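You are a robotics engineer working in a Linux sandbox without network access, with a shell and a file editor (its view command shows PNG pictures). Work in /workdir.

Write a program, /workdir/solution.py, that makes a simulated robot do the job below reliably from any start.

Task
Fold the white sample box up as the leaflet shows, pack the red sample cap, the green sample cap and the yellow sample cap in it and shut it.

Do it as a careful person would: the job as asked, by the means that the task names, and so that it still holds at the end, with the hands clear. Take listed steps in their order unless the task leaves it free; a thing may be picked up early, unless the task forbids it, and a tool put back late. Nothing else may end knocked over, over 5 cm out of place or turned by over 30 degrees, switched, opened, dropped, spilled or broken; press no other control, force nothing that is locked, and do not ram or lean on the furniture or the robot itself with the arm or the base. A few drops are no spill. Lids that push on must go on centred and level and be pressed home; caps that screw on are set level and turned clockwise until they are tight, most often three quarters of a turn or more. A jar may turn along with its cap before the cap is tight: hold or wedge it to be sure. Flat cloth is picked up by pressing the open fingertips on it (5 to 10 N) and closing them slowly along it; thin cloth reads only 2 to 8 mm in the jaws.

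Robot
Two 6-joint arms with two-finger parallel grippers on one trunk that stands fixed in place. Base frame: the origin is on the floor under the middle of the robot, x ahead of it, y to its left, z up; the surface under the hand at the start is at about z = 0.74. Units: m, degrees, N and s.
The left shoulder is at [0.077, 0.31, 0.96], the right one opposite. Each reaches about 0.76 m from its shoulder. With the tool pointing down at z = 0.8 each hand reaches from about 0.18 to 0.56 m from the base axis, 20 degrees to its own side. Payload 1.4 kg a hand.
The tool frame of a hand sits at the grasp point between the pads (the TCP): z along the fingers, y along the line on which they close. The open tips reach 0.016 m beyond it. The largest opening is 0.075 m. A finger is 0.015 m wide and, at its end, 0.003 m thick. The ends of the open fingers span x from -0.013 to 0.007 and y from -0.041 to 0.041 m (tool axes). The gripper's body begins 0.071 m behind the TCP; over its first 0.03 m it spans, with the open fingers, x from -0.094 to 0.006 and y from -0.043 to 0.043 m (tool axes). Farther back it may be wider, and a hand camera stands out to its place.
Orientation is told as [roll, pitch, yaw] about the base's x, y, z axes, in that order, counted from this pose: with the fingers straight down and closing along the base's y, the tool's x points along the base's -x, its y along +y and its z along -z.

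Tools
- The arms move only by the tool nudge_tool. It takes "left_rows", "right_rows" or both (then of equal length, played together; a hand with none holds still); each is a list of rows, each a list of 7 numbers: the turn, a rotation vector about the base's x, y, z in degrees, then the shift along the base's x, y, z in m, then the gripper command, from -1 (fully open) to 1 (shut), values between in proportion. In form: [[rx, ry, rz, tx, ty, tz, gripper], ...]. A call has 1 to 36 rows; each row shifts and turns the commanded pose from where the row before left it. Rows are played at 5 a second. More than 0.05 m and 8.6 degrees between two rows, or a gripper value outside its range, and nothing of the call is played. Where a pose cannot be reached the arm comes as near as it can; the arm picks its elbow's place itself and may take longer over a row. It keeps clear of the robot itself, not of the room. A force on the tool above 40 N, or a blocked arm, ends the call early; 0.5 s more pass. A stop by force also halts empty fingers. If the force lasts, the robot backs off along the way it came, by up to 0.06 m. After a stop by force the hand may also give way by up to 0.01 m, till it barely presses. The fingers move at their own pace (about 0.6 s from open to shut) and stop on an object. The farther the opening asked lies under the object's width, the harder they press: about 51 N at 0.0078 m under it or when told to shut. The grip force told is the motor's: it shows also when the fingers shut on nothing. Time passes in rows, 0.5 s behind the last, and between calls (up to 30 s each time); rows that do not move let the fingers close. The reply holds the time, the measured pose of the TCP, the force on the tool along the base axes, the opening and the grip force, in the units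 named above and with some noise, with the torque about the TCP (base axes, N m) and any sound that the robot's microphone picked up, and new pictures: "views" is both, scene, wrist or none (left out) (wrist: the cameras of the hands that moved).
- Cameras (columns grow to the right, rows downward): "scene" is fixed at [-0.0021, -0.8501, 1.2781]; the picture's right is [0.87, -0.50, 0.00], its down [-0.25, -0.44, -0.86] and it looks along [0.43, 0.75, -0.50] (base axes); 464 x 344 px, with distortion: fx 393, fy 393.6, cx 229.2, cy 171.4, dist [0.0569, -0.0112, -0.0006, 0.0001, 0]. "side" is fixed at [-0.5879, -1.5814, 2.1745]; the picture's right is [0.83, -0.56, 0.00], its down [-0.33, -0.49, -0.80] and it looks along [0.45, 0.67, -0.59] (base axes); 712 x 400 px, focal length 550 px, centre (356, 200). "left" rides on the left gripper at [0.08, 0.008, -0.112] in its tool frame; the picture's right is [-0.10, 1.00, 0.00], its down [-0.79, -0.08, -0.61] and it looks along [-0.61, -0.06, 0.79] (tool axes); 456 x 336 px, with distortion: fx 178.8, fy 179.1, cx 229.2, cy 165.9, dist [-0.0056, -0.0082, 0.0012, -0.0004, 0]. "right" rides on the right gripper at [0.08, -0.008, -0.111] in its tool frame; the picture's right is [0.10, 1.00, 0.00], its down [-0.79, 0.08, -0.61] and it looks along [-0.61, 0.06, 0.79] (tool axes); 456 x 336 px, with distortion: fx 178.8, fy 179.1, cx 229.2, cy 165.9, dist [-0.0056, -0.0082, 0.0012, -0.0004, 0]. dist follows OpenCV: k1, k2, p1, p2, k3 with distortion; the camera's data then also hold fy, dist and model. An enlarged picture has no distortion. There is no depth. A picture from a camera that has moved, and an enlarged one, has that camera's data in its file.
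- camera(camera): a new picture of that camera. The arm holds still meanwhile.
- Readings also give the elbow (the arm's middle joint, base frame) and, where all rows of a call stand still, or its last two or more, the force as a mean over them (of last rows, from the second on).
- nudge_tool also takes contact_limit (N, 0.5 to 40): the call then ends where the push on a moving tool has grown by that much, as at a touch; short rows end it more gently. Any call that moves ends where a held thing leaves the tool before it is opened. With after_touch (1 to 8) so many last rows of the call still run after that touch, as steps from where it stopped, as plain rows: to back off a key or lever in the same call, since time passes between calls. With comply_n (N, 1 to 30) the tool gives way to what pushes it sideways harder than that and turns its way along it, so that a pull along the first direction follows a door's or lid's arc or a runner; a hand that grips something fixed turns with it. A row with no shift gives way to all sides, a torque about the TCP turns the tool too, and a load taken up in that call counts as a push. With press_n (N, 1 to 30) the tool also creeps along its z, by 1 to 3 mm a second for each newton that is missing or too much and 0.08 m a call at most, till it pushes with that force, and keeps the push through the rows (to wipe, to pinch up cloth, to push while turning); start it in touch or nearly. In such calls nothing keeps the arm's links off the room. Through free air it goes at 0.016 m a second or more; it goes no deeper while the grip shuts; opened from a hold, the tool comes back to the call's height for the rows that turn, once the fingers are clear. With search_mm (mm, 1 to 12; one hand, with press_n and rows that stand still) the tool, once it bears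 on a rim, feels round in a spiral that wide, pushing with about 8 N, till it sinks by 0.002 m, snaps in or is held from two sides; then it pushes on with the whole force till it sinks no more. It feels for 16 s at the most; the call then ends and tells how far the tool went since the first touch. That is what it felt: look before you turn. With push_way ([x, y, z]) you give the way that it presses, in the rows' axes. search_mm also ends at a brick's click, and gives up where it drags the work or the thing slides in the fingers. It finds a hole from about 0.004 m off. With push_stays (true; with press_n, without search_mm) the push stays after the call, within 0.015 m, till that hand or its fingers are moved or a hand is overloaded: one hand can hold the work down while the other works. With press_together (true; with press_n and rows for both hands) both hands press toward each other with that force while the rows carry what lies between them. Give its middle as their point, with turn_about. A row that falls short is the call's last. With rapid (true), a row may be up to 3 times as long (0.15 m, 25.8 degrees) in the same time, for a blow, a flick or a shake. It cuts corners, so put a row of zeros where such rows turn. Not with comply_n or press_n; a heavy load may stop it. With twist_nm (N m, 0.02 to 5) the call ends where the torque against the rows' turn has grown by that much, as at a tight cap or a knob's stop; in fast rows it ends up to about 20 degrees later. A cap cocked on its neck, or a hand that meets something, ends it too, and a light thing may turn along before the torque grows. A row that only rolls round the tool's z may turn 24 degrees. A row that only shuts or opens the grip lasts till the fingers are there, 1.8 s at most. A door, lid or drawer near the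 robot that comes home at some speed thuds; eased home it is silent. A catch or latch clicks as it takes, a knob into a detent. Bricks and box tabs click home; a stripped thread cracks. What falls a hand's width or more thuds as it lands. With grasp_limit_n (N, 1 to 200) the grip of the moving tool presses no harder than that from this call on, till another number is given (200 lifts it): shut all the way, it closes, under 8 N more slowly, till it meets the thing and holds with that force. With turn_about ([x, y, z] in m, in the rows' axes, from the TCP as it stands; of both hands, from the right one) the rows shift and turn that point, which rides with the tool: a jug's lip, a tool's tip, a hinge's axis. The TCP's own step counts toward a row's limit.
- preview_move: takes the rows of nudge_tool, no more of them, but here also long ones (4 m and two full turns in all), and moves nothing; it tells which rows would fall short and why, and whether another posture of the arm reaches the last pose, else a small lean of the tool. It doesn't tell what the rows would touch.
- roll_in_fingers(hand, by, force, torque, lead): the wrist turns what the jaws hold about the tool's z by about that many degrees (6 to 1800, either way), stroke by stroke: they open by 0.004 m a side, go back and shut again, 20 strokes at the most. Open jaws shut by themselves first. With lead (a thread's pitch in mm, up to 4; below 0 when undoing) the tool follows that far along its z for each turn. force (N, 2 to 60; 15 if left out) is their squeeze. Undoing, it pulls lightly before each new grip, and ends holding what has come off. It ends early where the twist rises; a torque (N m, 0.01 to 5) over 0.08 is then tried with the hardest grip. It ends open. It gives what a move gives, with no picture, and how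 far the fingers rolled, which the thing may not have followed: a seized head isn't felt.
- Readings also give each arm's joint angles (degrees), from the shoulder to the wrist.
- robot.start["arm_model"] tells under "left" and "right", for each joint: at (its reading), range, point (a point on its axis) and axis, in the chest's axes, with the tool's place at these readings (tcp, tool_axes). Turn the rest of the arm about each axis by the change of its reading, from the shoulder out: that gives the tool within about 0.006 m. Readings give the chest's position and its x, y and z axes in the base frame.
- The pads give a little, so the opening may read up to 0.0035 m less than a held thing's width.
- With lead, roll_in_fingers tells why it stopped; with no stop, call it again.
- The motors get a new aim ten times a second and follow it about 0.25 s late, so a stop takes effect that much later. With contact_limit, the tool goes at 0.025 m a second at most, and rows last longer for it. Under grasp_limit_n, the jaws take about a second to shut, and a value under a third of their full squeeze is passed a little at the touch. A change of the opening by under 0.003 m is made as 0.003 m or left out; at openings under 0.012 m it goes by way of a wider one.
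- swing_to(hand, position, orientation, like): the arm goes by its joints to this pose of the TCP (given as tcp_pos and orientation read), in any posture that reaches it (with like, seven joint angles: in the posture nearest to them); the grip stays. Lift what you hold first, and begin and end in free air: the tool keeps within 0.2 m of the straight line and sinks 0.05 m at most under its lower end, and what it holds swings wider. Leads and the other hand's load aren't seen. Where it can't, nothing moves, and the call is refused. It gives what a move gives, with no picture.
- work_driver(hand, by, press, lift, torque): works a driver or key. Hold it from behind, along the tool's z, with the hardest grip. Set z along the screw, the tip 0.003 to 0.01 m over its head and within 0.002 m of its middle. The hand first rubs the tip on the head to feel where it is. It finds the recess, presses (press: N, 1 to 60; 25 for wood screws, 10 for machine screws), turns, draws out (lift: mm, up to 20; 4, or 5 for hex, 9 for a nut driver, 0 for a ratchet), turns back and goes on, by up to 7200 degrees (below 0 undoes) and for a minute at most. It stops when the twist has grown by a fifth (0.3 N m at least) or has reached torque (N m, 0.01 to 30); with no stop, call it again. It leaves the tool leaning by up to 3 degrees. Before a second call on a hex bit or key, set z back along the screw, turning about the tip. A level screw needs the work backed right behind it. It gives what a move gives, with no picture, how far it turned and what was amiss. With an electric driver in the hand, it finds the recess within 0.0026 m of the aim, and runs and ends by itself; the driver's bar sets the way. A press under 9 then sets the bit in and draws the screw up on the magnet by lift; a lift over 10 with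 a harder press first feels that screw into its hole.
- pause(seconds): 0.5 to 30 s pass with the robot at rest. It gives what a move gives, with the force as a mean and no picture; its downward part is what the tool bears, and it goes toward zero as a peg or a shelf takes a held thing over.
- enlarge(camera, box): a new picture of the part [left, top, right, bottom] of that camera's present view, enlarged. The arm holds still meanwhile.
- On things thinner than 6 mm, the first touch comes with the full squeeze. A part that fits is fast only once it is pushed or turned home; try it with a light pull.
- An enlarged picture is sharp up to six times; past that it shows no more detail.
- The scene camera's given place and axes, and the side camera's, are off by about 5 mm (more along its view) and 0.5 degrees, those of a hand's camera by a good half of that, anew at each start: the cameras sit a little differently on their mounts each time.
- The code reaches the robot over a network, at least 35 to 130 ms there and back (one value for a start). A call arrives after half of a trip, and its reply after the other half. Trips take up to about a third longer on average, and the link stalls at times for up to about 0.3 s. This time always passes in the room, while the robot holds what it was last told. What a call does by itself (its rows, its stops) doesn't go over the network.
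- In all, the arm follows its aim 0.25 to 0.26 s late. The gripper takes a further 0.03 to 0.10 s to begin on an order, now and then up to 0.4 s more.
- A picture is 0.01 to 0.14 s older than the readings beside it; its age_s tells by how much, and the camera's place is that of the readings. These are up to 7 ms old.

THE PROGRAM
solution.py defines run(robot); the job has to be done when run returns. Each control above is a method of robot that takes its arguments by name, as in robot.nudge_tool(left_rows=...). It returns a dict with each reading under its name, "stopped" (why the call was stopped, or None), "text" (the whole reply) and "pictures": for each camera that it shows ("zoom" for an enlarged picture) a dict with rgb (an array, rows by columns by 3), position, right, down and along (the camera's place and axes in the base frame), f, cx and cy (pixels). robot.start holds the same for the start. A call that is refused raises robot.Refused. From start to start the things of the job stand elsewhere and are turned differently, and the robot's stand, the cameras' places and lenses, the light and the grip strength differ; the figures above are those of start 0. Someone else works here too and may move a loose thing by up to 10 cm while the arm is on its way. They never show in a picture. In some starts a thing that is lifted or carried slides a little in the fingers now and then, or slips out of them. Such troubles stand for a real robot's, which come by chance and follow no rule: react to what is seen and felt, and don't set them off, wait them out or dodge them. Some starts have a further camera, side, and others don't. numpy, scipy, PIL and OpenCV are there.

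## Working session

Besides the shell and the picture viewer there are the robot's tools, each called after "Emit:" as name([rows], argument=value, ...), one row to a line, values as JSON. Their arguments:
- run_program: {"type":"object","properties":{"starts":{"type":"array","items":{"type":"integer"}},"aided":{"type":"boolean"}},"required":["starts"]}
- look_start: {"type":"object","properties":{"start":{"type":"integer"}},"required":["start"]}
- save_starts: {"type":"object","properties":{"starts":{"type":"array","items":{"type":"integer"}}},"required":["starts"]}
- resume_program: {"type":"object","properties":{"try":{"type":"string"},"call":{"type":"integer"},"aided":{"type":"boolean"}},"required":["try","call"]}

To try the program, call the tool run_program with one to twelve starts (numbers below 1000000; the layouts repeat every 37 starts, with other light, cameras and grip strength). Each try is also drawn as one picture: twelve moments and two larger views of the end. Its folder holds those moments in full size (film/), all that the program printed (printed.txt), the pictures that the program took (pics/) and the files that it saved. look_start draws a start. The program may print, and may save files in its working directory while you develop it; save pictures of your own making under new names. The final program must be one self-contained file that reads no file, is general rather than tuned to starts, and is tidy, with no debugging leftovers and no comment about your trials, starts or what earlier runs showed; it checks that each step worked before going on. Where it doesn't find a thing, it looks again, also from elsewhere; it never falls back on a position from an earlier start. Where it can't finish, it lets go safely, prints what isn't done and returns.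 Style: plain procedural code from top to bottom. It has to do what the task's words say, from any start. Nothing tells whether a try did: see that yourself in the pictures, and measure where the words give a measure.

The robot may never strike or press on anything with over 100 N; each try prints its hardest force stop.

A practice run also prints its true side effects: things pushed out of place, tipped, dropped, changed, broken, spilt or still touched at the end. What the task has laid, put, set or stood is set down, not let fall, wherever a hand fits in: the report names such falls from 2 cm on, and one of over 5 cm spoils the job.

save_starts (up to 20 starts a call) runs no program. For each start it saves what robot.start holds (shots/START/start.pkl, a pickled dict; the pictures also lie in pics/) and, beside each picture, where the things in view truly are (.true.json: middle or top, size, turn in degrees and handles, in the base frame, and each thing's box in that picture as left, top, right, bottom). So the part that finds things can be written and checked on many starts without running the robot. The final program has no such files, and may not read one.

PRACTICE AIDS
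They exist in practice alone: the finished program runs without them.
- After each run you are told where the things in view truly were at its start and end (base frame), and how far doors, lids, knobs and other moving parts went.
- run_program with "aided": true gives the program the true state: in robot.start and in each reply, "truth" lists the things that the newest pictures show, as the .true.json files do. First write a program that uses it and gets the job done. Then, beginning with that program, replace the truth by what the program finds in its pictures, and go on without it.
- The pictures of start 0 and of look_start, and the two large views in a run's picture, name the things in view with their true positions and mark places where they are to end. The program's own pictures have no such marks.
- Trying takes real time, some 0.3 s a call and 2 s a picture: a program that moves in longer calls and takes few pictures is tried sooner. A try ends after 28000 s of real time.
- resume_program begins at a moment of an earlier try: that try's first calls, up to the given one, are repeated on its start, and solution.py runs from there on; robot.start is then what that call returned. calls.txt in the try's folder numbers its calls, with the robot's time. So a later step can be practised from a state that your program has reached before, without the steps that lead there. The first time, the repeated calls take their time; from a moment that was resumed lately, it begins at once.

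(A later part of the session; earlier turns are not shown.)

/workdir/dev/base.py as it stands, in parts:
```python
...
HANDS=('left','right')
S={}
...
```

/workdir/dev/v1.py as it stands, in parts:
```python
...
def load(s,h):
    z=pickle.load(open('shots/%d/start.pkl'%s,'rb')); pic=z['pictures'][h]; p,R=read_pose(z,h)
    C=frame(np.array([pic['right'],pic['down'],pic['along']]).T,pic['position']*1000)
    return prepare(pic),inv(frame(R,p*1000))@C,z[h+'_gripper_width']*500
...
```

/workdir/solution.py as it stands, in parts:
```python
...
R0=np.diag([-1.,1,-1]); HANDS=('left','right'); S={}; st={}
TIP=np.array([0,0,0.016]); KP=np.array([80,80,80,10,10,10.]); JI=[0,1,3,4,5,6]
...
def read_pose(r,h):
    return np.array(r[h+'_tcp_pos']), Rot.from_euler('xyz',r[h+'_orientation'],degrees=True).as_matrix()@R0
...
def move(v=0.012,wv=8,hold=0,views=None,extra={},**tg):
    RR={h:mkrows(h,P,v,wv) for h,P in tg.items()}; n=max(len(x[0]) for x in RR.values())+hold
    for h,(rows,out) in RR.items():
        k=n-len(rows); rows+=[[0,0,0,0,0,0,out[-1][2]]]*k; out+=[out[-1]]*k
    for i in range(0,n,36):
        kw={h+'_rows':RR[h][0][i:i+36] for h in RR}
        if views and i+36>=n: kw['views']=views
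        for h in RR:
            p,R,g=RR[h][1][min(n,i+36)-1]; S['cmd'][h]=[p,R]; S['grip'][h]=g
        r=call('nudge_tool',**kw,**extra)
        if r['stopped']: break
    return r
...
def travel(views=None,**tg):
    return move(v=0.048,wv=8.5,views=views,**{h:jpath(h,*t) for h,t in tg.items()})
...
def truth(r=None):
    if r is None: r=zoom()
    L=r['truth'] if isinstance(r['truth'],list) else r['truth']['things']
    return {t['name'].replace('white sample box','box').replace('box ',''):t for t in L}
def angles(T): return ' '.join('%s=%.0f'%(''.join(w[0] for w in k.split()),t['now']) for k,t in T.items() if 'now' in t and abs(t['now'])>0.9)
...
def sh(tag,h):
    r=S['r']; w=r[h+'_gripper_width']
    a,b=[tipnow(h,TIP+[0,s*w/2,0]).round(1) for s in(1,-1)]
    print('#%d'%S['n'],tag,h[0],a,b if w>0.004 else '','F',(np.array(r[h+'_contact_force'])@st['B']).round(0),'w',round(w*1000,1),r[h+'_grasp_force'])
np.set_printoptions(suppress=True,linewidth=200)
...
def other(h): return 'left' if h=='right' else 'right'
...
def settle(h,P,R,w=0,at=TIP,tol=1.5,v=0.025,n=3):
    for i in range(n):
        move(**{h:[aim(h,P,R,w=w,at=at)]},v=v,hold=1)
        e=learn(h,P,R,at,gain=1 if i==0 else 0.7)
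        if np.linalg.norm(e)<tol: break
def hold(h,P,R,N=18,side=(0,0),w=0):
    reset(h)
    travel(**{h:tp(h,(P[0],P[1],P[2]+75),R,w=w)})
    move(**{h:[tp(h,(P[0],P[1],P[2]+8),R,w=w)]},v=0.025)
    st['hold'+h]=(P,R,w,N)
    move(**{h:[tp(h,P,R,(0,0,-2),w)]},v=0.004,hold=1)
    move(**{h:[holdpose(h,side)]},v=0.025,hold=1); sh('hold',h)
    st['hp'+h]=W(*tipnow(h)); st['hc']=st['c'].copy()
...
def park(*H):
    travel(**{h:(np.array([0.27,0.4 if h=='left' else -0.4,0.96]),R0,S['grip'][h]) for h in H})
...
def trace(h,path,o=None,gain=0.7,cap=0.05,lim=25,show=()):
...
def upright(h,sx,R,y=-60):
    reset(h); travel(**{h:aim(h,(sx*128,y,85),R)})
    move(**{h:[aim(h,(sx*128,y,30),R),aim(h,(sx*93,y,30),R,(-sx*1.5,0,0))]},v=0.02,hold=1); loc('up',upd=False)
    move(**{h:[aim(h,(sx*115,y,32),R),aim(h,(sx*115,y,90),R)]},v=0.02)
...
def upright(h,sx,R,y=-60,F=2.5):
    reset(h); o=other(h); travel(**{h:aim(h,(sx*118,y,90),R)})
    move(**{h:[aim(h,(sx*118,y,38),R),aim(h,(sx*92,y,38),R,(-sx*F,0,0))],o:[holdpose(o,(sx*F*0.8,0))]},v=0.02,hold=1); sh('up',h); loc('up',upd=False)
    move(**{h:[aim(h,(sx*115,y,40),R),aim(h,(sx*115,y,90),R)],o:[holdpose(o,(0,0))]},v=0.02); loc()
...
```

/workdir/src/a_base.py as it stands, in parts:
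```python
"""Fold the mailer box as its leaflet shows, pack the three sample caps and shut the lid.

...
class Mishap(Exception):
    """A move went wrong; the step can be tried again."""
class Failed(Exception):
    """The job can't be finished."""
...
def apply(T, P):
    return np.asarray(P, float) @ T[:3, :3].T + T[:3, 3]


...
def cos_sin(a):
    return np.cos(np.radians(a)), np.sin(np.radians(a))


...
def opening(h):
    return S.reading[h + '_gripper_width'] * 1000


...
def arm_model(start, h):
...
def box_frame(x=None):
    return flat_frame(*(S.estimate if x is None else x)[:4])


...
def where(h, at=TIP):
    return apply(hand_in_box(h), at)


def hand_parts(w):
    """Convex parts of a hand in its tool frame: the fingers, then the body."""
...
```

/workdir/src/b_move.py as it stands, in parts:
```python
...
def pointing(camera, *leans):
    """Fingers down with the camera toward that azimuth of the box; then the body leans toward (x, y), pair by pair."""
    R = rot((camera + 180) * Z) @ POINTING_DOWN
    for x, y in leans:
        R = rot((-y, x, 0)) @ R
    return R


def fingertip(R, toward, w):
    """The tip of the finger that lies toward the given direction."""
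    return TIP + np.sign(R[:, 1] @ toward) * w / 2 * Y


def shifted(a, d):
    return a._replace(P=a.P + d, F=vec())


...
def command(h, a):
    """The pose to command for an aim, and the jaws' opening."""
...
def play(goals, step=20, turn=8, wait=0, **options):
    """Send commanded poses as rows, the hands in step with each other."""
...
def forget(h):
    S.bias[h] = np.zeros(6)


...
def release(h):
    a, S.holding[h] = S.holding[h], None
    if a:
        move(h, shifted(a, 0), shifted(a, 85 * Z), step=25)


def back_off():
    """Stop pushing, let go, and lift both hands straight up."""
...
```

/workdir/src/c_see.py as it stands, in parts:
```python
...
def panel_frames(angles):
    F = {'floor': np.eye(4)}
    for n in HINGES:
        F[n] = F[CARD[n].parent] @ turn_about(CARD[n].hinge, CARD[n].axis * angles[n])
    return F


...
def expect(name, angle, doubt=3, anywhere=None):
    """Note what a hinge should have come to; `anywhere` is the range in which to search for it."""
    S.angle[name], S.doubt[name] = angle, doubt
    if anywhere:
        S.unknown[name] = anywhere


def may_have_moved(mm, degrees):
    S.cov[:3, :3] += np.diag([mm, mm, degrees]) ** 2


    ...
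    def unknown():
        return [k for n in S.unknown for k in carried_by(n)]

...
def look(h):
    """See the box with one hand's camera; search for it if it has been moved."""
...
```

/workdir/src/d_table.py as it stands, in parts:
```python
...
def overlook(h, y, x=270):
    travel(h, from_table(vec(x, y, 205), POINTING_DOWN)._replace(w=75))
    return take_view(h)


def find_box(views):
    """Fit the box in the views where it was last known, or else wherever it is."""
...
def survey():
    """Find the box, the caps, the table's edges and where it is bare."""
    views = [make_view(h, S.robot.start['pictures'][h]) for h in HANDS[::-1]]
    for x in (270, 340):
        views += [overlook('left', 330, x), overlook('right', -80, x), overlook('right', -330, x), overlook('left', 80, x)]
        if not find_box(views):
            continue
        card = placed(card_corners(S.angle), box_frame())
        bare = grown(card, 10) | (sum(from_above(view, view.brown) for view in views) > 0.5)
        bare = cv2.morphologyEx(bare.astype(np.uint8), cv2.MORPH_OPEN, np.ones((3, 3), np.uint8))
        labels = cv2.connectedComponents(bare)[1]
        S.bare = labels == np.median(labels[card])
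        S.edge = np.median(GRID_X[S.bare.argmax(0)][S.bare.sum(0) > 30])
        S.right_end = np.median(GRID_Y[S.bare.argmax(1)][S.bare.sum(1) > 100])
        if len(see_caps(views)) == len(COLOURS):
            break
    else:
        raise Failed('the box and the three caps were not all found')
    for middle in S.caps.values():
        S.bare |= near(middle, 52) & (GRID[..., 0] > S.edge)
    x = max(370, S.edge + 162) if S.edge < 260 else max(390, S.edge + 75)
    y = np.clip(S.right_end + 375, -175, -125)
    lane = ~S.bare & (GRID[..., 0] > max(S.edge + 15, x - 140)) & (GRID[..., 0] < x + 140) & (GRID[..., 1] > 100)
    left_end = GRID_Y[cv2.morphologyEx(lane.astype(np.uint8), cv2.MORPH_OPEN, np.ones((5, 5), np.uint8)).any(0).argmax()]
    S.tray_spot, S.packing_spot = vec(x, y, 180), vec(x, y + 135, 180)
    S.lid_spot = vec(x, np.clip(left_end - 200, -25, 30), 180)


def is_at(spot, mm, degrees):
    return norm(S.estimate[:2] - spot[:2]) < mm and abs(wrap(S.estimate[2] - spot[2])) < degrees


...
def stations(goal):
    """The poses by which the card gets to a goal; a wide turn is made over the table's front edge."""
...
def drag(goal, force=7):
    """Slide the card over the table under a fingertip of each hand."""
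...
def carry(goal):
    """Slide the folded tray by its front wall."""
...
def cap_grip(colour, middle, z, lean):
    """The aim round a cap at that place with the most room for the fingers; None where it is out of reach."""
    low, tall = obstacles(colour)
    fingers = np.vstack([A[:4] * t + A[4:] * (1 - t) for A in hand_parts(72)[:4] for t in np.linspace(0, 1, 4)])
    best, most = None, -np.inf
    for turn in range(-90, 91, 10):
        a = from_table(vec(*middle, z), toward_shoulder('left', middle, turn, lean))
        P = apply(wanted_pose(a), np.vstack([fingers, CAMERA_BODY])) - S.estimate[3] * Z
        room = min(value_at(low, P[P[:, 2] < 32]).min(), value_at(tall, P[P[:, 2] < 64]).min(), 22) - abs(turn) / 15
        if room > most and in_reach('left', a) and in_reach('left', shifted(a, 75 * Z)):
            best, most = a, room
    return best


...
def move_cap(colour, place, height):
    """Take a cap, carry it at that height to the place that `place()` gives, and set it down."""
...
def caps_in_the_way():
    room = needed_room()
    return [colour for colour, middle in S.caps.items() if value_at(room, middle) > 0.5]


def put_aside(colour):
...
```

```bash
cd /workdir; cat > src/e_fold.py <<'EOF'


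# ---------------------------------------------------------------- folding the tray

def outward(name):
    return vec(*-CARD[name].normals[0])


def known(*names):
    return not any(n in S.unknown for n in names)


def crease(h, name, C, L, R0, top=30):
    """Pin the card behind a flat panel's hinge with one fingertip, pinch the panel's edge and tilt it up."""
    d, w = outward(name), min(75, L + 26)

    def aim(x, z, tilt, w, force=0, jaws=None, share=0.):
        R = rot(tilt * np.cross(d, Z)) @ R0
        tip = fingertip(R, -d, w)
        at = tip * [1, 1 - 2 * share, 1]
        return Aim(C + x * d + z * Z + R @ (at - tip), R, w if jaws is None else jaws, -force * Z, at)

    x = L + 6 - w
    travel(h, aim(x, 70, -2.5, w))
    look(h)
    settle(h, aim(x, 13, -2.5, w), step=25)
    move(h, aim(x, 3, -2.5, w, 2, share=0.5), step=3, wait=1)
    move(h, aim(x, 3, -2.5, w, 24, share=0.3), wait=1)
    expect(name, 13, anywhere=(0, 40))
    move(h, aim(x, 3, -2.5, w, 24, 0, 0.3), wait=7, grasp_limit_n=16)
    w = opening(h)
    x = (where(h, fingertip(R0, -d, w)) - C) @ d
    forget(h)
    move(h, *[aim(x, 3, tilt, w, 24, 0) for tilt in np.linspace(-1, top, 9)], step=30, turn=5, wait=1)
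    move(h, aim(x, 3, top, w, 6, 75), step=40, wait=1)
    move(h, aim(x - 8, 12, top, w, 0, 75), aim(x - 8, 30, 10, 75), aim(x, 70, 0, 75), grasp_limit_n=200)
    may_have_moved(8, 3)
    look(h)


def overhangs(name, C, L):
    """Whether a panel's edge stands out over the table's front edge."""
    room = apply(box_frame(), C + L * outward(name))[0] - S.edge
    if abs(room) < 6:
        raise Mishap('the edge of the card lies at the edge of the table')
    return room < 0


def push_over(h, name, C, L, R, w, end, forces=(), dwell=0):
    """Lift a panel by its edge with a finger's pad, fold it over to `end` and press the fold down."""
    d, r = outward(name), L - 10
    at = fingertip(R, d, w)

    def aim(x, z, F=vec()):
        return Aim(C + x * d + z * Z, R, w, F, at)

    def arc(angle):
        c, s = cos_sin(angle)
        if angle > 90:
            return aim(r * c + 3 * s, 3 + r * s - 3 * c, np.interp(angle, [60, 160], [175, 215]) / r * (c * Z - s * d))
        F = np.interp(angle, [start, 40, 60, 85], [0, 1.5, 1.5, 0]) * Z - np.interp(angle, [60, 75], [5.5, 4.5]) * d
        return aim(L * c + 3 * s - 0.75, L * s - np.interp(angle, [55, 75, 90], [under, under + 3, 9]), F)

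    c, s = cos_sin(S.angle[name])
    travel(h, aim(L * c + 12, max(70, L * s + 25)))
    look(h)
    start, (c, s) = S.angle[name], cos_sin(S.angle[name])
    under = 11 if overhangs(name, C, L) else min(11, L * s - 3)
    move(h, aim(L * c + 10, L * s + 12))
    settle(h, aim(L * c + 8, L * s - under + 1), step=12)
    move(h, aim(L * c, L * s - under, -5.5 * d), step=12, wait=1)
    expect(name, 0.57 * end, anywhere=(0, 130))
    if start < 55:
        move(h, *map(arc, np.linspace(start, 62, 11)[1:]), wait=1)
    trace(h, [arc(a) for a in np.linspace(end, 76, int((end - 76) / 14) + 1)[::-1] if a > start], gain=0.5, most=30)
    forget(h)
    for force in forces:
        z = max((where(h, at) - C)[2] - 5, 6)
        move(h, aim(2 - r, z, -force * (Z + 0.15 * d)), step=15, wait=1)
    if dwell:
        call('pause', seconds=dwell)
    back = [aim(r * c + 3, r * s + 6) for c, s in zip(*cos_sin(np.linspace(160 if forces else end, 90, 5)))]
    move(h, *back, aim(15, r + 5), aim(20, 85))


def pass_behind(h, x):
    """Take the hand round the back of the other one when it changes sides."""
    if where(h)[0] * x < 0 and S.holding[other(h)]:
        y = S.holding[other(h)].P[1] + 165
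        for side in (-x, x):
            move(h, Aim(vec(side / 2, y, 100), pointing(90, (0, 15)), S.sent[h][1]), step=35)


def fold_side(s, effort):
    name, C, L = ('side', s), vec(86.4 * s, 45), 51.6
    go_to(S.tray_spot, 25, 8)
    hold('left', vec(5, -45, 3), pointing(0, (14, -20)))
    pass_behind('right', C[0])
    if S.angle[name] < 9 and not overhangs(name, C, L):
        crease('right', name, C, L, pointing(90, (0, 8)))
        if S.angle[name] < 9 or not known(name):
            raise Mishap('the side did not come up')
    for t in (1, -1):
        expect(('ear', s, t), S.angle['ear', s, t], 1)
    push_over('right', name, C, L, pointing(90, (0, 20), (5 * s, 0)), 75, 135, (11, 17, 23 + 2 * effort), 1 + 4 * effort)
    expect(name, 90, anywhere=(0, 130))
    for t in (1, -1):
        expect(('ear', s, t), -39, anywhere=(-70, 30))
    look('right')


def finger_points(w):
    return np.vstack([A[:4] * t + A[4:] * (1 - t) for A in hand_parts(w)[:4] for t in np.linspace(0, 1, 8)])


def ear_hand(s, t):
    """The hand that works at a corner of the tray and its orientation there; the other one holds the floor down."""
    go_to(S.tray_spot, 30, 10)
    if t > 0:
        release('right')
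        hold('left', vec(5, -45, 3), pointing(0, (14, -20)))
        return 'right', pointing(295, (0, 20))
    if not S.holding['right']:
        park('left')
    hold('right', vec(0, 30, 3), pointing(0, (0, 20)))
    return 'left', pointing(45, (0, -20)) if s > 0 else pointing(55, (18, -25))


def fold_ear(s, t, effort):
    """Sweep an ear round with the shut fingers, till it lies nearly against its side."""
    name, (h, R) = ('ear', s, t), ear_hand(s, t)
    fingers = (finger_points(0) - TIP) @ R.T
    fingers = fingers[fingers[:, 2] < 26]

    def aim(angle, more=0., force=0.):
        side = 90 - 13 * np.clip(angle / 90 - 1, 0, 1) ** 1.5
        F = panel_frames({**S.angle, ('side', s): side, name: angle})[name]
        off = (fingers @ F[:3, 2]).max() + more
        return Aim(apply(F, (112.4 * s, 134.2 * t, -off)), R, 0, force * F[:3, 2])

    travel(h, shifted(aim(S.angle[name], 15), 50 * Z))
    look(h)
    start = S.angle[name]
    settle(h, shifted(aim(start, 15), 40 * Z), times=1)
    move(h, aim(start, 15))
    expect(name, 90, anywhere=(-60, 130))
    expect(('side', s), 80, 8)
    angles = [*np.linspace(178, start + 10, int((178 - start) / 25) + 1)[::-1], 178]
    trace(h, [aim(a, 0, np.interp(a, [-40, 178], [0.3, 1.8 + 0.4 * effort])) for a in angles], most=30)
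    if effort:
        call('pause', seconds=3 * effort)
    forget(h)
    move(h, *map(aim, np.linspace(158, 80, 4)), shifted(aim(75), 55 * Z))
    look(h)


def stand_side(s, effort):
    """Push a side that leans outward upright."""
    h, R = ear_hand(s, -1)
    out = Aim(vec(118 * s, -60 if s > 0 else -75, 38), R)
    travel(h, shifted(out, 50 * Z))
    expect(('side', s), 91, 5)
    move(h, out, Aim(out.P - (26 + 5 * effort) * s * X, R, F=-2.5 * s * X), wait=1)
    move(h, out, shifted(out, 55 * Z))
    look(h)


def crease_inner(effort):
    go_to(S.tray_spot, 30, 10)
    park('left')
    release('right')
    crease('right', 'inner', vec(45 - 90 * (effort % 2), -149.6), 50.4, pointing(0), 33)
    move('right', Aim(vec(0, -100, 120), pointing(0, (0, 20))), step=30)


def raise_front(effort):
    """Lift the front wall by the edge of the inner wall, so that it stays half up."""
    h, R, L = ear_hand(1, -1)[0], pointing(0, (10, 0), (0, -12)), 104
    at = fingertip(R, -Y, 60)

    def aim(y, z, F=vec()):
        return Aim(vec(0, -91.6 - y, z), R, 60, F, at)

    def arc(angle):
        c, s = cos_sin(angle)
        F = 2.4 * min(1, (angle - 7) / 15) * vec(0, s, c) + np.interp(angle, [20, 60], [4, 0]) * vec(0, c, -s)
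        return aim(L * c, L * s - np.interp(angle, [7, 45, 100], [10, 12, 25]), F)

    travel(h, aim(L + 10, 70))
    look(h)
    settle(h, aim(L + 9, 4), step=15)
    move(h, aim(L, 3, 4 * Y), step=12, wait=1)
    expect('front', 42, anywhere=(0, 80))
    expect('top', 2, 5)
    expect('inner', 15, 6)
    for first, last in ((7, 35), (35, 65), (65, 95)):
        move(h, *map(arc, np.linspace(first, last, 5)[1:]), wait=1)
        learn(h, arc(last), most=30)
    forget(h)
    move(h, aim(70, 75), aim(90, 75), aim(100, 115))
    look(h)


def roll_front(effort):
    """Push the front wall upright with one finger, roll the inner wall over it with the other, and work the tabs home."""
    h = ear_hand(1, -1)[0]

    def aim(y, z, lean, w, forward=0., up=0.):
        R = pointing(0, (15, 0), (0, -lean))
        return Aim(vec(0, y, z), R, w, vec(0, forward, up), fingertip(R, Y, w))

    def arc(angle):
        (c, s), force = cos_sin(angle), np.interp(angle, [40, 60, 92], [0, 2.5, 4])
        return aim(-91.6 - 38 * c - 3 * s, 2 + 38 * s - 3 * c, np.interp(angle, [30, 90], [45, 60]), 0, force * s, force * c)

    travel(h, aim(-200, 95, 45, 0))
    look(h)
    move(h, aim(-180, 40, 45, 0))
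    settle(h, aim(-140, 18, 45, 0), times=1)
    expect('front', 90, anywhere=(0, 100))
    expect('top', 81, anywhere=(-10, 110))
    expect('inner', 98, anywhere=(0, 120))
    over = [(-95, 52, 62, 19, 3.2, 1.5), (-86, 68, 62, 34, 2.6, 1.5), (-76, 82, 62, 50, 2.2, 1), (-68, 87, 60, 56, 2.2, -1),
            (-60, 81, 53, 58, 2.5, -2.5), (-55, 72, 45, 57, 2.7, -3.2), (-52, 62, 36, 54, 2.8, -3.7),
            (-51, 53, 27, 50, 3, -3.8), (-52, 44, 18, 46, 3.5, -3.5)]
    trace(h, [*map(arc, (45, 60, 75, 88)), *(aim(*p) for p in over)], most=50)
    move(h, aim(-55, 34, 10, 43, 2, -3.5), aim(-57, 21, 3, 40, 0, -3), step=10, wait=1)
    forget(h)
    clicks = S.clicks
    move(h, aim(-80, 18, 0, 12, 0, -2)._replace(w=0), steady=False, step=4, wait=5, grasp_limit_n=25)
    for lean in (-8, 10, -8, 10, 0) * 3:
        move(h, aim(-86, 15, lean, 0, 0, -2), steady=False, turn=4, wait=1, grasp_limit_n=30)
        if S.clicks > clicks:
            break
    move(h, aim(-72, 18, 0, 32), steady=False, wait=2, grasp_limit_n=200)
    move(h, aim(-72, 100, 0, 32))
    if S.clicks > clicks:
        for name, angle in (('front', 90), ('top', 81), ('inner', 98)):
            expect(name, angle, 2)
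            del S.unknown[name]
    look(h)


def front_locked():
    return known('front', 'top', 'inner') and S.angle['front'] > 82 and S.angle['top'] + S.angle['inner'] > 160


def go_to(spot, mm, degrees):
    for _ in range(3):
        if is_at(spot, mm, degrees):
            return
        if front_locked():
            carry(spot)
        else:
            for goal in stations(spot)[1:]:
                drag(goal)
    if not is_at(spot, mm, degrees):
        raise Mishap('the box did not get to its place')
EOF
cat > src/f_lid.py <<'EOF'


# ---------------------------------------------------------------- packing, and the lid

PLACES = (vec(0, 42), vec(-36, -20), vec(36, -20))


def in_box(colour):
    return apply(inv(box_frame()), vec(*S.caps[colour]))[:2]


def is_packed(colour):
    x, y = in_box(colour)
    return abs(x) < 46 and -42 < y < 60


def pack(colour, effort):
    def place():
        others = [in_box(c) for c in COLOURS if c != colour]
        P = next(P for P in PLACES + (vec(),) if all(norm(P[:2] - other_cap) > 60 for other_cap in others) or not P.any())
        return apply(box_frame(), P)[:2], 3

    release('right')
    move_cap(colour, place, 68)


def fold_wing(s, effort):
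    name, C, L = ('wing', s), vec(82 * s, 263), 43.5
    go_to(S.lid_spot, 25, 8)
    hold('left', vec(5, 172, 3), pointing(0, (10, -22)))
    pass_behind('right', C[0])
    if S.angle[name] < 9 and not overhangs(name, C, L):
        crease('right', name, C, L, pointing(90, (0, 8)), 28)
        if S.angle[name] < 9 or not known(name):
            raise Mishap('the wing did not come up')
    push_over('right', name, C, L, pointing(90, (0, 20), (5 * s, 0)), 60, 160, (7 + 2 * effort,), 1 + 3 * effort)
    look('right')


def fold_flap(effort):
    C, L = vec(0, 316), 43
    go_to(S.lid_spot, 30, 10)
    hold('left', vec(5, 195, 3), pointing(0, (14, -24)), 16)
    if S.angle['flap'] < 9:
        crease('right', 'flap', C, L, pointing(0), 28)
        if S.angle['flap'] < 9 or not known('flap'):
            raise Mishap('the flap did not come up')
    push_over('right', 'flap', C, L, pointing(0, (0, 8)), 35, 125 + 10 * effort)
    look('right')


def across(angle):
    return vec(0, *cos_sin(angle))


def on_lid(angle, along, off=0.):
    """A point along the lid, and off its inner face, when back wall and lid together have turned by that angle."""
    return vec(0, 91.6, 1.5) + 51 * across(min(90, 0.84 * angle)) + along * across(angle) + off * across(angle + 90)


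def lid_angle():
    return S.angle['back'] + S.angle['lid']


def steady_tray():
    """Rest the left hand's fingers on the front wall, out of the lid's way."""
    a = Aim(vec(0, -85, 55), pointing(90, (0, -43)), at=vec(-18, 0, 3))
    release('left')
    travel('left', shifted(a, 50 * Z))
    look('left')
    settle('left', shifted(a, 10 * Z))
    move('left', a._replace(F=-2 * Z), step=4, wait=1)
    move('left', a._replace(F=vec(0, 1.5, -11)), step=15, wait=1)


def lift_lid(effort):
    """Raise the lid by its flap, so that it stays off the table."""
    def aim(angle, w=0, force=0.):
        R = pointing(0, (min(25, 0.6 * angle), 0), (0, 90 - 0.8 * angle - S.angle['flap']))
        return Aim(on_lid(angle, 173.4) + 24 * across(angle + S.angle['flap']), R, w, force * across(angle + 90))

    start = lid_angle()
    travel('right', shifted(aim(start, 36), 55 * Z))
    look('right')
    settle('right', shifted(aim(start, 36), 35 * across(start + S.angle['flap'])), times=1)
    move('right', aim(start, 36), wait=1)
    move('right', aim(start), wait=5, grasp_limit_n=12)
    if not 0.3 < opening('right') < 9:
        raise Mishap('the flap is not in the jaws')
    expect('back', 10, anywhere=(0, 60))
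    expect('lid', 3, anywhere=(-20, 40))
    move('right', *[aim(a, 0, 0.7) for a in np.linspace(start, 55, 9)[1:]], wait=15)
    move('right', *map(aim, (44, 33, 22)), wait=1)
    move('right', aim(22, 40), wait=2, grasp_limit_n=200)
    move('right', shifted(aim(22, 40), 45 * across(22 + S.angle['flap'])))
    look('right')


def swing_lid():
    """Push the lid over from behind; the hand opens as it goes, so that one finger stays behind the back wall."""
    def aim(angle):
        R, w = pointing(0, (0, np.interp(angle, [50, 110], [45, 25]))), np.interp(angle, [55, 110], [0, 54])
        along = np.interp(angle, [50, 120], [150, 48])
        P = on_lid(angle, along, -4) if angle > 45 else on_lid(angle, 173.4) - 45 * across(45) - 5 * across(135)
        way = across(angle + 90 if angle < 120 else np.interp(angle, [120, 140], [235, 265]))
        return Aim(P, R, w, np.interp(angle, [0, 90, 180], [40, 120, 190]) / along * way, fingertip(R, -Y, w))

    edge = Aim(vec(0, 316), pointing(0, (0, 45)))
    travel('right', shifted(edge, vec(0, 45, 72)))
    settle('right', shifted(edge, vec(0, 20, 6.5)))
    move('right', shifted(edge, vec(0, -20, 5.5)), step=10, wait=1)
    expect('back', 50, anywhere=(0, 100))
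    expect('lid', 50, anywhere=(-10, 100))
    trace('right', map(aim, (25, 45, 65, 85, 103, 120, 133, 145, 154)), gain=0.6, most=30)


def tuck():
    """Bend the flap in between the left hand's fingers and lower the lid, while the right hand backs the box."""
    def aim(angle, w, lean, forward=0., down=0.):
        R = pointing(0, (8, 0), (0, -lean))
        return Aim(on_lid(angle, 148.4, -2), R, w, vec(0, forward, -down), fingertip(R, Y, w))

    def behind(force):
        return Aim(vec(0, 95, 42), pointing(0, (0, 25)), F=-force * Y)

    forget('left')
    move('left', *[Aim(vec(0, y, z), pointing(90, (0, -43)), at=vec(6, 0, 16)) for y, z in ((-66, 63), (-66, 70), (-140, 80))])
    travel('left', shifted(aim(146, 52, 15), vec(0, -60, 15)))
    settle('left', aim(146, 52, 15))
    move('left', aim(157, 52, 15, 0, 1.2), step=10, wait=1)
    forget('right')
    move('right', shifted(behind(0), vec(0, 15, 48)), shifted(behind(0), 13 * Y))
    settle('right', shifted(behind(0), 7 * Y), times=1)
    for *step, back in ((157, 44, 18, 2, 1.5, 2), (157, 39, 25, 4, 2.5, 4), (166, 39, 25, 4, 2.5, 4), (175, 39, 25, 4, 2.5, 4),
                        (176, 55, 10, 0, 1.5, 0), (181, 60, 5, 0, 3, 0.5), (181, 60, 5, 0, 9, 2)):
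        play({'left': [command('left', aim(*step))], 'right': [command('right', behind(back))]}, step=10, wait=1)
    call('pause', seconds=5)
    move('right', shifted(behind(0), vec(0, 35, 8)), shifted(behind(0), vec(0, 55, 90)))
    move('left', aim(178, 60, 5), aim(174, 60, 5), step=4, wait=1)
    move('left', aim(150, 60, 5))
    expect('back', 88, anywhere=(30, 100))
    expect('lid', 90, anywhere=(20, 100))
    look('left')


def shut_lid(effort):
    go_to(S.lid_spot, 30, 10)
    steady_tray()
    if lid_angle() < 8:
        lift_lid(effort)
    swing_lid()
    tuck()
EOF
cat > src/z_run.py <<'EOF'


# ---------------------------------------------------------------- the job

def begin(robot):
    S.__dict__.clear()
    S.robot, S.reading, S.clicks = robot, robot.start, 0
    S.arm = {h: arm_model(robot.start, h) for h in HANDS}
    S.sent = {h: (read_pose(h), 75) for h in HANDS}
    S.bias = {h: np.zeros(6) for h in HANDS}
    S.holding, S.held_at = dict.fromkeys(HANDS), None
    S.mount, S.mounts_seen = {}, {h: [] for h in HANDS}
    S.estimate = np.r_[400, 0, 180, TABLE_Z, np.zeros(48)].astype(float)
    S.cov = np.diag(np.r_[100, 100, 30, 6, ARM_SPREAD, ARM_SPREAD] ** 2)
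    S.angle, S.doubt, S.unknown = dict.fromkeys(HINGES, 0.), dict.fromkeys(HINGES, 0.), {}
    S.edge, S.caps = 0, {}


def recover():
    """Free both hands and see afresh where the box and the caps are."""
    back_off()
    y = S.estimate[1]
    views = [overlook('left', 330), overlook('right', np.clip(y - 60, -330, -80)), overlook('right', -380),
             overlook('left', np.clip(y + 150, 0, 200))]
    if not find_box(views):
        raise Mishap('the box is not seen')
    see_caps(views)


def achieve(what, done, action, *arguments, tries=4):
    """Do a step, with more effort each time, until its result is seen."""
    upset = False
    for effort in range(tries + 1):
        try:
            if upset:
                recover()
            upset = False
            if done():
                return
            if effort < tries:
                action(*arguments, min(effort, 2))
        except Mishap as trouble:
            print('Trouble before %s: %s' % (what, trouble))
            upset = True
    raise Failed('could not see to it that ' + what)


def folded(name, least):
    return lambda: known(name) and S.angle[name] >= least


def clear_caps():
    achieve('the caps are out of the way', lambda: not caps_in_the_way(), lambda _: put_aside(caps_in_the_way()[0]), tries=8)


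def do_job():
    survey()
    clear_caps()
    achieve('the card lies where it is folded', lambda: is_at(S.tray_spot, 12, 4), lambda _: go_to(S.tray_spot, 12, 4))
    for s in (1, -1):
        achieve('a side is up', folded(('side', s), 86), fold_side, s)
    for s in (-1, 1):
        achieve('a back ear is in', folded(('ear', s, 1), 78), fold_ear, s, 1)
    achieve('the inner wall is off the table', folded('inner', 9), crease_inner)
    for s in (-1, 1):
        achieve('a front ear is in', folded(('ear', s, -1), 84), fold_ear, s, -1)
    for s in (1, -1):
        achieve('a side is upright', folded(('side', s), 88), stand_side, s)
    achieve('the front wall is up', folded('front', 30), raise_front)
    achieve('the tabs are locked', front_locked, roll_front)
    achieve('the tray stands by the caps', lambda: is_at(S.packing_spot, 25, 10), lambda _: go_to(S.packing_spot, 25, 10))
    for colour in COLOURS:
        achieve('the %s cap is packed' % colour, lambda: is_packed(colour), pack, colour, tries=6)
    for s in (1, -1):
        achieve('a wing is up', folded(('wing', s), 90), fold_wing, s)
    achieve('the flap is up', folded('flap', 60), fold_flap)
    achieve('the lid is shut', lambda: known('back', 'lid') and lid_angle() > 170, shut_lid, tries=1)


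def run(robot):
    begin(robot)
    try:
        do_job()
        print('The box is folded, packed and shut.')
    except (Failed, Mishap) as trouble:
        print('The job is not finished:', trouble)
    back_off()
EOF
python3 - <<'EOF'
s=open('/workdir/src/d_table.py').read()
s=s.replace("    fingers = np.vstack([A[:4] * t + A[4:] * (1 - t) for A in hand_parts(72)[:4] for t in np.linspace(0, 1, 4)])\n","")
s=s.replace("np.vstack([fingers, CAMERA_BODY])","np.vstack([finger_points(72), CAMERA_BODY])")
open('/workdir/src/d_table.py','w').write(s)
EOF
cat > dev/hook.py <<'EOF'


# ================================================================ DEV HOOK (not part of the final program)
import pickle as _pk, sys as _sys, time as _time, os as _os, traceback as _tb
np.set_printoptions(suppress=True, linewidth=220)
D = SimpleNamespace(n=0, truth=None, log=open('log.txt', 'w'), ck={}, views=[], step=0, rows=[])
def P_(*a): print(*a); L_(*a)
def L_(*a): print(*a, file=D.log); D.log.flush()
_SHORT = {('side', 1): 'rs', ('side', -1): 'ls', ('ear', 1, -1): 'rfe', ('ear', 1, 1): 'rbe', ('ear', -1, -1): 'lfe', ('ear', -1, 1): 'lbe',
          'front': 'fw', 'top': 'wt', 'inner': 'iw', 'back': 'bw', 'lid': 'l', 'flap': 'lf', ('wing', 1): 'rlw', ('wing', -1): 'llw'}
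def _truth(r):
    if 'truth' not in r: return None
    L = r['truth'] if isinstance(r['truth'], list) else r['truth']['things']
    return {''.join(w[0] for w in t['name'].replace('white sample box', '').split()) if 'white sample box' in t['name'] else t['name']: t for t in L}
def _stack():
    return '/'.join(f.name for f in _tb.extract_stack()[:-2] if f.name in globals() and f.name[0] != '_' and f.name not in ('run', 'do_job', 'achieve', 'call', 'play', 'move'))
_call = call
def call(name, **kw):
    r = _call(name, **kw); D.n += 1
    D.rows.append((D.n, name, _stack(), {k: v for k, v in kw.items()}, {k: v for k, v in r.items() if k not in ('pictures', 'text', 'truth')}, S.estimate.copy(), dict(S.angle)))
    if 'truth' in r: D.truth = _truth(r)
    if r.get('stopped'): P_('#%d STOP' % D.n, _stack(), r['stopped'][:90])
    for k in r:
        if 'heard' in k: P_('#%d HEARD' % D.n, _stack(), r[k])
        if 'reach' in k: P_('#%d REACH' % D.n, _stack(), k[:50], str(r[k])[:110])
    if name == 'nudge_tool':
        L_('  #%d' % D.n, _stack(), *['%s %s w%.0f F%s' % (h[0], where(h).round(0), opening(h), (np.array(r[h + '_contact_force']) @ box_frame()[:3, :3]).round(0)) for h in HANDS if h + '_rows' in kw])
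    return r
_learn = learn
def learn(h, a, *k, **kw):
    L_('     lag', h[0], (a.P - where(h, a.at)).round(1), 'aim', a.P.round(0)); return _learn(h, a, *k, **kw)
def state(T=None):
    out = 'box %.0f,%.0f,%.0f' % (*S.estimate[:2], S.estimate[2] % 360)
    if T and '' in T: out += ' (%.0f,%.0f,%.0f)' % (*np.array(T['']['centre'][:2]) * 1000, T['']['yaw'] % 360)
    for n, k in _SHORT.items():
        t = T.get(k, {}).get('now') if T else None
        if abs(S.angle[n]) > 1 or n in S.unknown or (t is not None and abs(t) > 1):
            out += ' %s=%.0f%s%s' % (k, S.angle[n], '?' * (n in S.unknown), '' if t is None or abs(t - S.angle[n]) < 2.5 else '(%.0f)' % t)
    return out
_make_view = make_view
def make_view(h, picture):
    v = _make_view(h, picture); v.truth = D.truth; v.n = D.n; v.picture = picture; v.reading = {k: x for k, x in S.reading.items() if k not in ('pictures', 'text', 'truth')}
    D.views.append(dict(n=D.n, h=h, picture=picture, reading=v.reading, truth=D.truth, stack=_stack(), S=_snap())); return v
_fit_card = fit_card
def fit_card(*a, **k):
    D.fit = _fit_card(*a, **k); return D.fit
_absorb = absorb
def absorb(view):
    ok = _absorb(view); L_('#%d SEE' % view.n, view.h[0], _stack(), 'ok' if ok else 'NO', '%d/%.2f' % (D.fit.hits, D.fit.share), state(view.truth)); return ok
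_see_caps = see_caps
def see_caps(views):
    seen = _see_caps(views); T = views[-1].truth or {}
    L_('#%d CAPS' % D.n, *['%s %s%s' % (c, S.caps[c].round(0), (np.array(T[c + ' sample cap']['centre'][:2]) * 1000).round(0) if c + ' sample cap' in T else '') for c in seen]); return seen
def _snap(): return _pk.dumps({k: v for k, v in S.__dict__.items() if k not in ('robot', 'reading', 'holding', 'bare')} | dict(holding={h: a and tuple(a) for h, a in S.holding.items()}))
_achieve = achieve
def achieve(what, done, action, *a, **k):
    D.step += 1
    if D.step < FROM_STEP: return
    if D.step > LAST_STEP: raise SystemExit
    D.ck[D.step] = dict(n=D.n, S=_snap(), bare=S.bare, reading={k: x for k, x in S.reading.items() if k not in ('pictures', 'text', 'truth')})
    n = D.n; L_('==== step', D.step, 'call', D.n, what); count = [0]
    def act(*x): count[0] += 1; return action(*x)
    try: _achieve(what, done, act, *a, **k)
    finally: (P_ if VERBOSE or count[0] > 1 else L_)('%d@%d %s x%d:' % (D.step, n, what, count[0]), state(D.truth))
_survey = survey
def survey():
    if FROM_STEP: return
    _survey(); P_('edge %.0f right %.0f' % (S.edge, S.right_end), S.tray_spot, S.lid_spot, state(D.truth), {c: m.round(0).tolist() for c, m in S.caps.items()})
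_begin = begin
def begin(robot):
    if not FROM_STEP:
        D.truth = _truth(robot.start); return _begin(robot)
    k = _pk.load(open('/workdir/runs/%s/ck.pkl' % FROM_RUN, 'rb')); D.ck = {i: v for i, v in k.items() if i < FROM_STEP}; k = k[FROM_STEP]
    S.__dict__.update(_pk.loads(k['S'])); S.holding = {h: a and Aim(*a) for h, a in S.holding.items()}
    S.robot, S.reading, S.bare, D.n = robot, k['reading'], k['bare'], k['n']
_run = run
def run(robot):
    try: _run(robot)
    except SystemExit: pass
    finally:
        _pk.dump(D.ck, open('ck.pkl', 'wb')); _pk.dump(D.rows, open('rows.pkl', 'wb')); _pk.dump(D.views, open('views.pkl', 'wb'))
        P_('calls', D.n, 'clock', S.reading['clock'])
EOF
cat > dev/build.py <<'EOF'
"""build.py [final] | [last=N] [from=RUN:STEP] [quiet] [extra=file]"""
import sys,glob,pickle
src=''.join(open(f).read() for f in sorted(glob.glob('/workdir/src/*.py')))
A=dict((a.split('=')+[1])[:2] for a in sys.argv[1:])
if 'final' not in A:
    run,step=A.get('from',':0').split(':')
    if run:
        run=glob.glob('/workdir/runs/%s*'%run)[0].split('/')[-1]
        print('resume',run,'call',pickle.load(open('/workdir/runs/%s/ck.pkl'%run,'rb'))[int(step)]['n'])
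    src+='\nFROM_RUN,FROM_STEP,LAST_STEP,VERBOSE=%r,%s,%s,%s\n'%(run,step,A.get('last',99),'quiet' not in A)+open('/workdir/dev/hook.py').read()
    if 'extra' in A: src+=open(A['extra']).read()
compile(src,'solution.py','exec'); open('/workdir/solution.py','w').write(src)
EOF
python3 dev/build.py last=4
```

```text
(no output)
```

Emit:
run_program(starts=[2], aided=true)

```text
start 2: the program ran to its end; ended at 220 s after 129 calls; force stops 0; side effects: none; picture: runs/073_start2/film.png
truly, at the start (base frame, m): white sample box middle [0.409, -0.18, 0.741], turned 172.0 degrees; red sample cap middle [0.278, 0.177, 0.753], turned 145.0 degrees; white sample box inside top [0.409, -0.182, 0.743], turned 172.0 degrees; green sample cap middle [0.496, 0.147, 0.753], turned 28.0 degrees; yellow sample cap middle [0.381, 0.129, 0.753], turned 1.0 degrees; white sample box right side middle [0.298, -0.164, 0.741], turned to 0.0 degrees (shut 90.0, open 0.0); white sample box right front ear middle [0.315, -0.048, 0.741], turned to -0.0 degrees (shut 90.0, open 0.0); white sample box front wall middle [0.426, -0.064, 0.741], turned to -0.0 degrees (shut 90.0, open 0.0); white sample box right back ear middle [0.282, -0.28, 0.741], turned to 0.0 degrees (shut 90.0, open 0.0); purple paste jar middle [0.235, 0.345, 0.759], turned -90.0 degrees; white sample box inner wall middle [0.434, -0.007, 0.741], turned to 0.0 degrees (shut 90.0, open 0.0); white sample box wall top middle [0.43, -0.035, 0.741], turned to -0.0 degrees (shut 90.0, open 0.0); white sample box back wall middle [0.393, -0.296, 0.741], turned to -0.0 degrees (shut 90.0, open 0.0); white sample box left side middle [0.52, -0.196, 0.741], turned to 0.0 degrees (shut 90.0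, open 0.0); teal box middle [0.42, 0.43, 0.767], turned -90.0 degrees; white sample box left front ear middle [0.537, -0.08, 0.741], turned to -0.0 degrees (shut 90.0, open 0.0)
truly, at the end (base frame, m): white sample box middle [0.386, -0.187, 0.742], turned 177.0 degrees; red sample cap middle [0.278, 0.177, 0.753], turned 145.0 degrees; white sample box inside top [0.386, -0.189, 0.743], turned 177.0 degrees; green sample cap middle [0.496, 0.147, 0.753], turned 28.0 degrees; yellow sample cap middle [0.381, 0.129, 0.753], turned 1.0 degrees; white sample box right lid wing middle [0.271, -0.414, 0.742], turned to 0.0 degrees (shut 90.0, open 0.0); white sample box right back ear middle [0.268, -0.297, 0.742], turned to 0.0 degrees (shut 90.0, open 0.0); white sample box lid middle [0.373, -0.416, 0.741], turned to 0.0 degrees (shut 90.0, open 0.0); white sample box back wall middle [0.38, -0.304, 0.741], turned to -0.0 degrees (shut 90.0, open 0.0); white sample box lid flap middle [0.368, -0.523, 0.742], turned to 0.0 degrees (shut 90.0, open 0.0); white sample box right side middle [0.274, -0.181, 0.742], turned to 0.4 degrees (shut 90.0, open 0.0); white sample box left lid wing middle [0.475, -0.425, 0.742], turned to 0.0 degrees (shut 90.0, open 0.0); white sample box left back ear middle [0.491, -0.31, 0.742], turned to 0.0 degrees (shut 90.0, open 0.0); white sample box front wall middle [0.392, -0.07, 0.742], turned to 0.0 degrees (shut 90.0, open 0.0); white sample box right front ear middle [0.28, -0.063, 0.742], turned to 0.0 degrees (shut 90.0, open 0.0); white sample box wall top middle [0.394, -0.041, 0.742], turned to -0.0 degrees (shut 90.0, open 0.0)
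truly, parts that move: white sample box right side turns from 90 (shut) to 0 (open) degrees: 0 at the start, 0 to 0.5 on the way, 0.4 at the end; white sample box right front ear turns from 90 (shut) to 0 (open) degrees: -0 at the start, -0 to -0 on the way, 0 at the end; white sample box front wall turns from 90 (shut) to 0 (open) degrees: -0 at the start, -0 to -0 on the way, 0 at the end; white sample box right back ear turns from 90 (shut) to 0 (open) degrees: 0 at the start, 0 to 0 on the way, 0 at the end; white sample box inner wall turns from 90 (shut) to 0 (open) degrees: 0 at the start, 0 to 0 on the way, 0 at the end; white sample box wall top turns from 90 (shut) to 0 (open) degrees: -0 at the start, -0 to -0 on the way, -0 at the end; white sample box back wall turns from 90 (shut) to 0 (open) degrees: -0 at the start, -0 to -0 on the way, -0 at the end; white sample box left side turns from 90 (shut) to 0 (open) degrees: 0 at the start, 0 to 0 on the way, 0 at the end
the  row 3 (row 3: the arm would meet the robot's body; short by 0.003 m and 4.0 degrees)
Trouble before a side is up: stopped in row 3 (right hand): the arm was blocked (hand on something outside); the commanded pose is now the measured one
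#66 REACH fold_side/crease right hand out of reach, approached as far as the  row 2 (row 2: the arm would meet the robot's body; short by 0.009 m and 2.0 degrees)
#67 REACH fold_side/crease right hand out of reach, approached as far as the  row 1 (row 1: the arm would meet the robot's body; short by 0.039 m and 7.0 degrees)
#68 STOP fold_side/crease stopped in row 3 (right hand): the arm was blocked (hand on something outside); the comman
#68 REACH fold_side/crease right hand out of reach, approached as far as the  row 3 (row 3: the arm would meet the robot's body; short by 0.004 m and 5.0 degrees)
Trouble before a side is up: stopped in row 3 (right hand): the arm was blocked (hand on something outside); the commanded pose is now the measured one
#93 REACH fold_side/crease right hand out of reach, approached as far as the  row 2 (row 2: the arm would meet the robot's body; short by 0.008 m and 2.0 degrees)
#94 REACH fold_side/crease right hand out of reach, approached as far as the  row 1 (row 1: the arm would meet the robot's body; short by 0.039 m and 7.0 degrees)
#95 STOP fold_side/crease stopped in row 3 (right hand): the arm was blocked (hand on something outside); the comman
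#95 REACH fold_side/crease right hand out of reach, approached as far as the  row 3 (row 3: the arm would meet the robot's body; short by 0.004 m and 5.0 degrees)
Trouble before a side is up: stopped in row 3 (right hand): the arm was blocked (hand on something outside); the commanded pose is now the measured one
#97 REACH recover/back_off left hand out of reach, approached as far as the a row 6 (row 6: the arm would meet the other arm; short by 0.006 m and 0.0 degrees)
#113 STOP fold_side/crease/travel stopped in row 1 (left hand): the arm was blocked (hand on something outside); the command
Trouble before a side is up: stopped in row 1 (left hand): the arm was blocked (hand on something outside); the commanded pose is now the measured one
3@24 a side is up x4: box 387,-190,177 (386,-187,177) rs=1
The job is not finished: could not see to it that a side is up
#126 REACH back_off left hand out of reach, approached as far as the a row 3 (row 3: joint 4 at its end (1 is at the shoulder); short by 0.016 m and 2.0 degrees)
calls 129 clock 220.3
```

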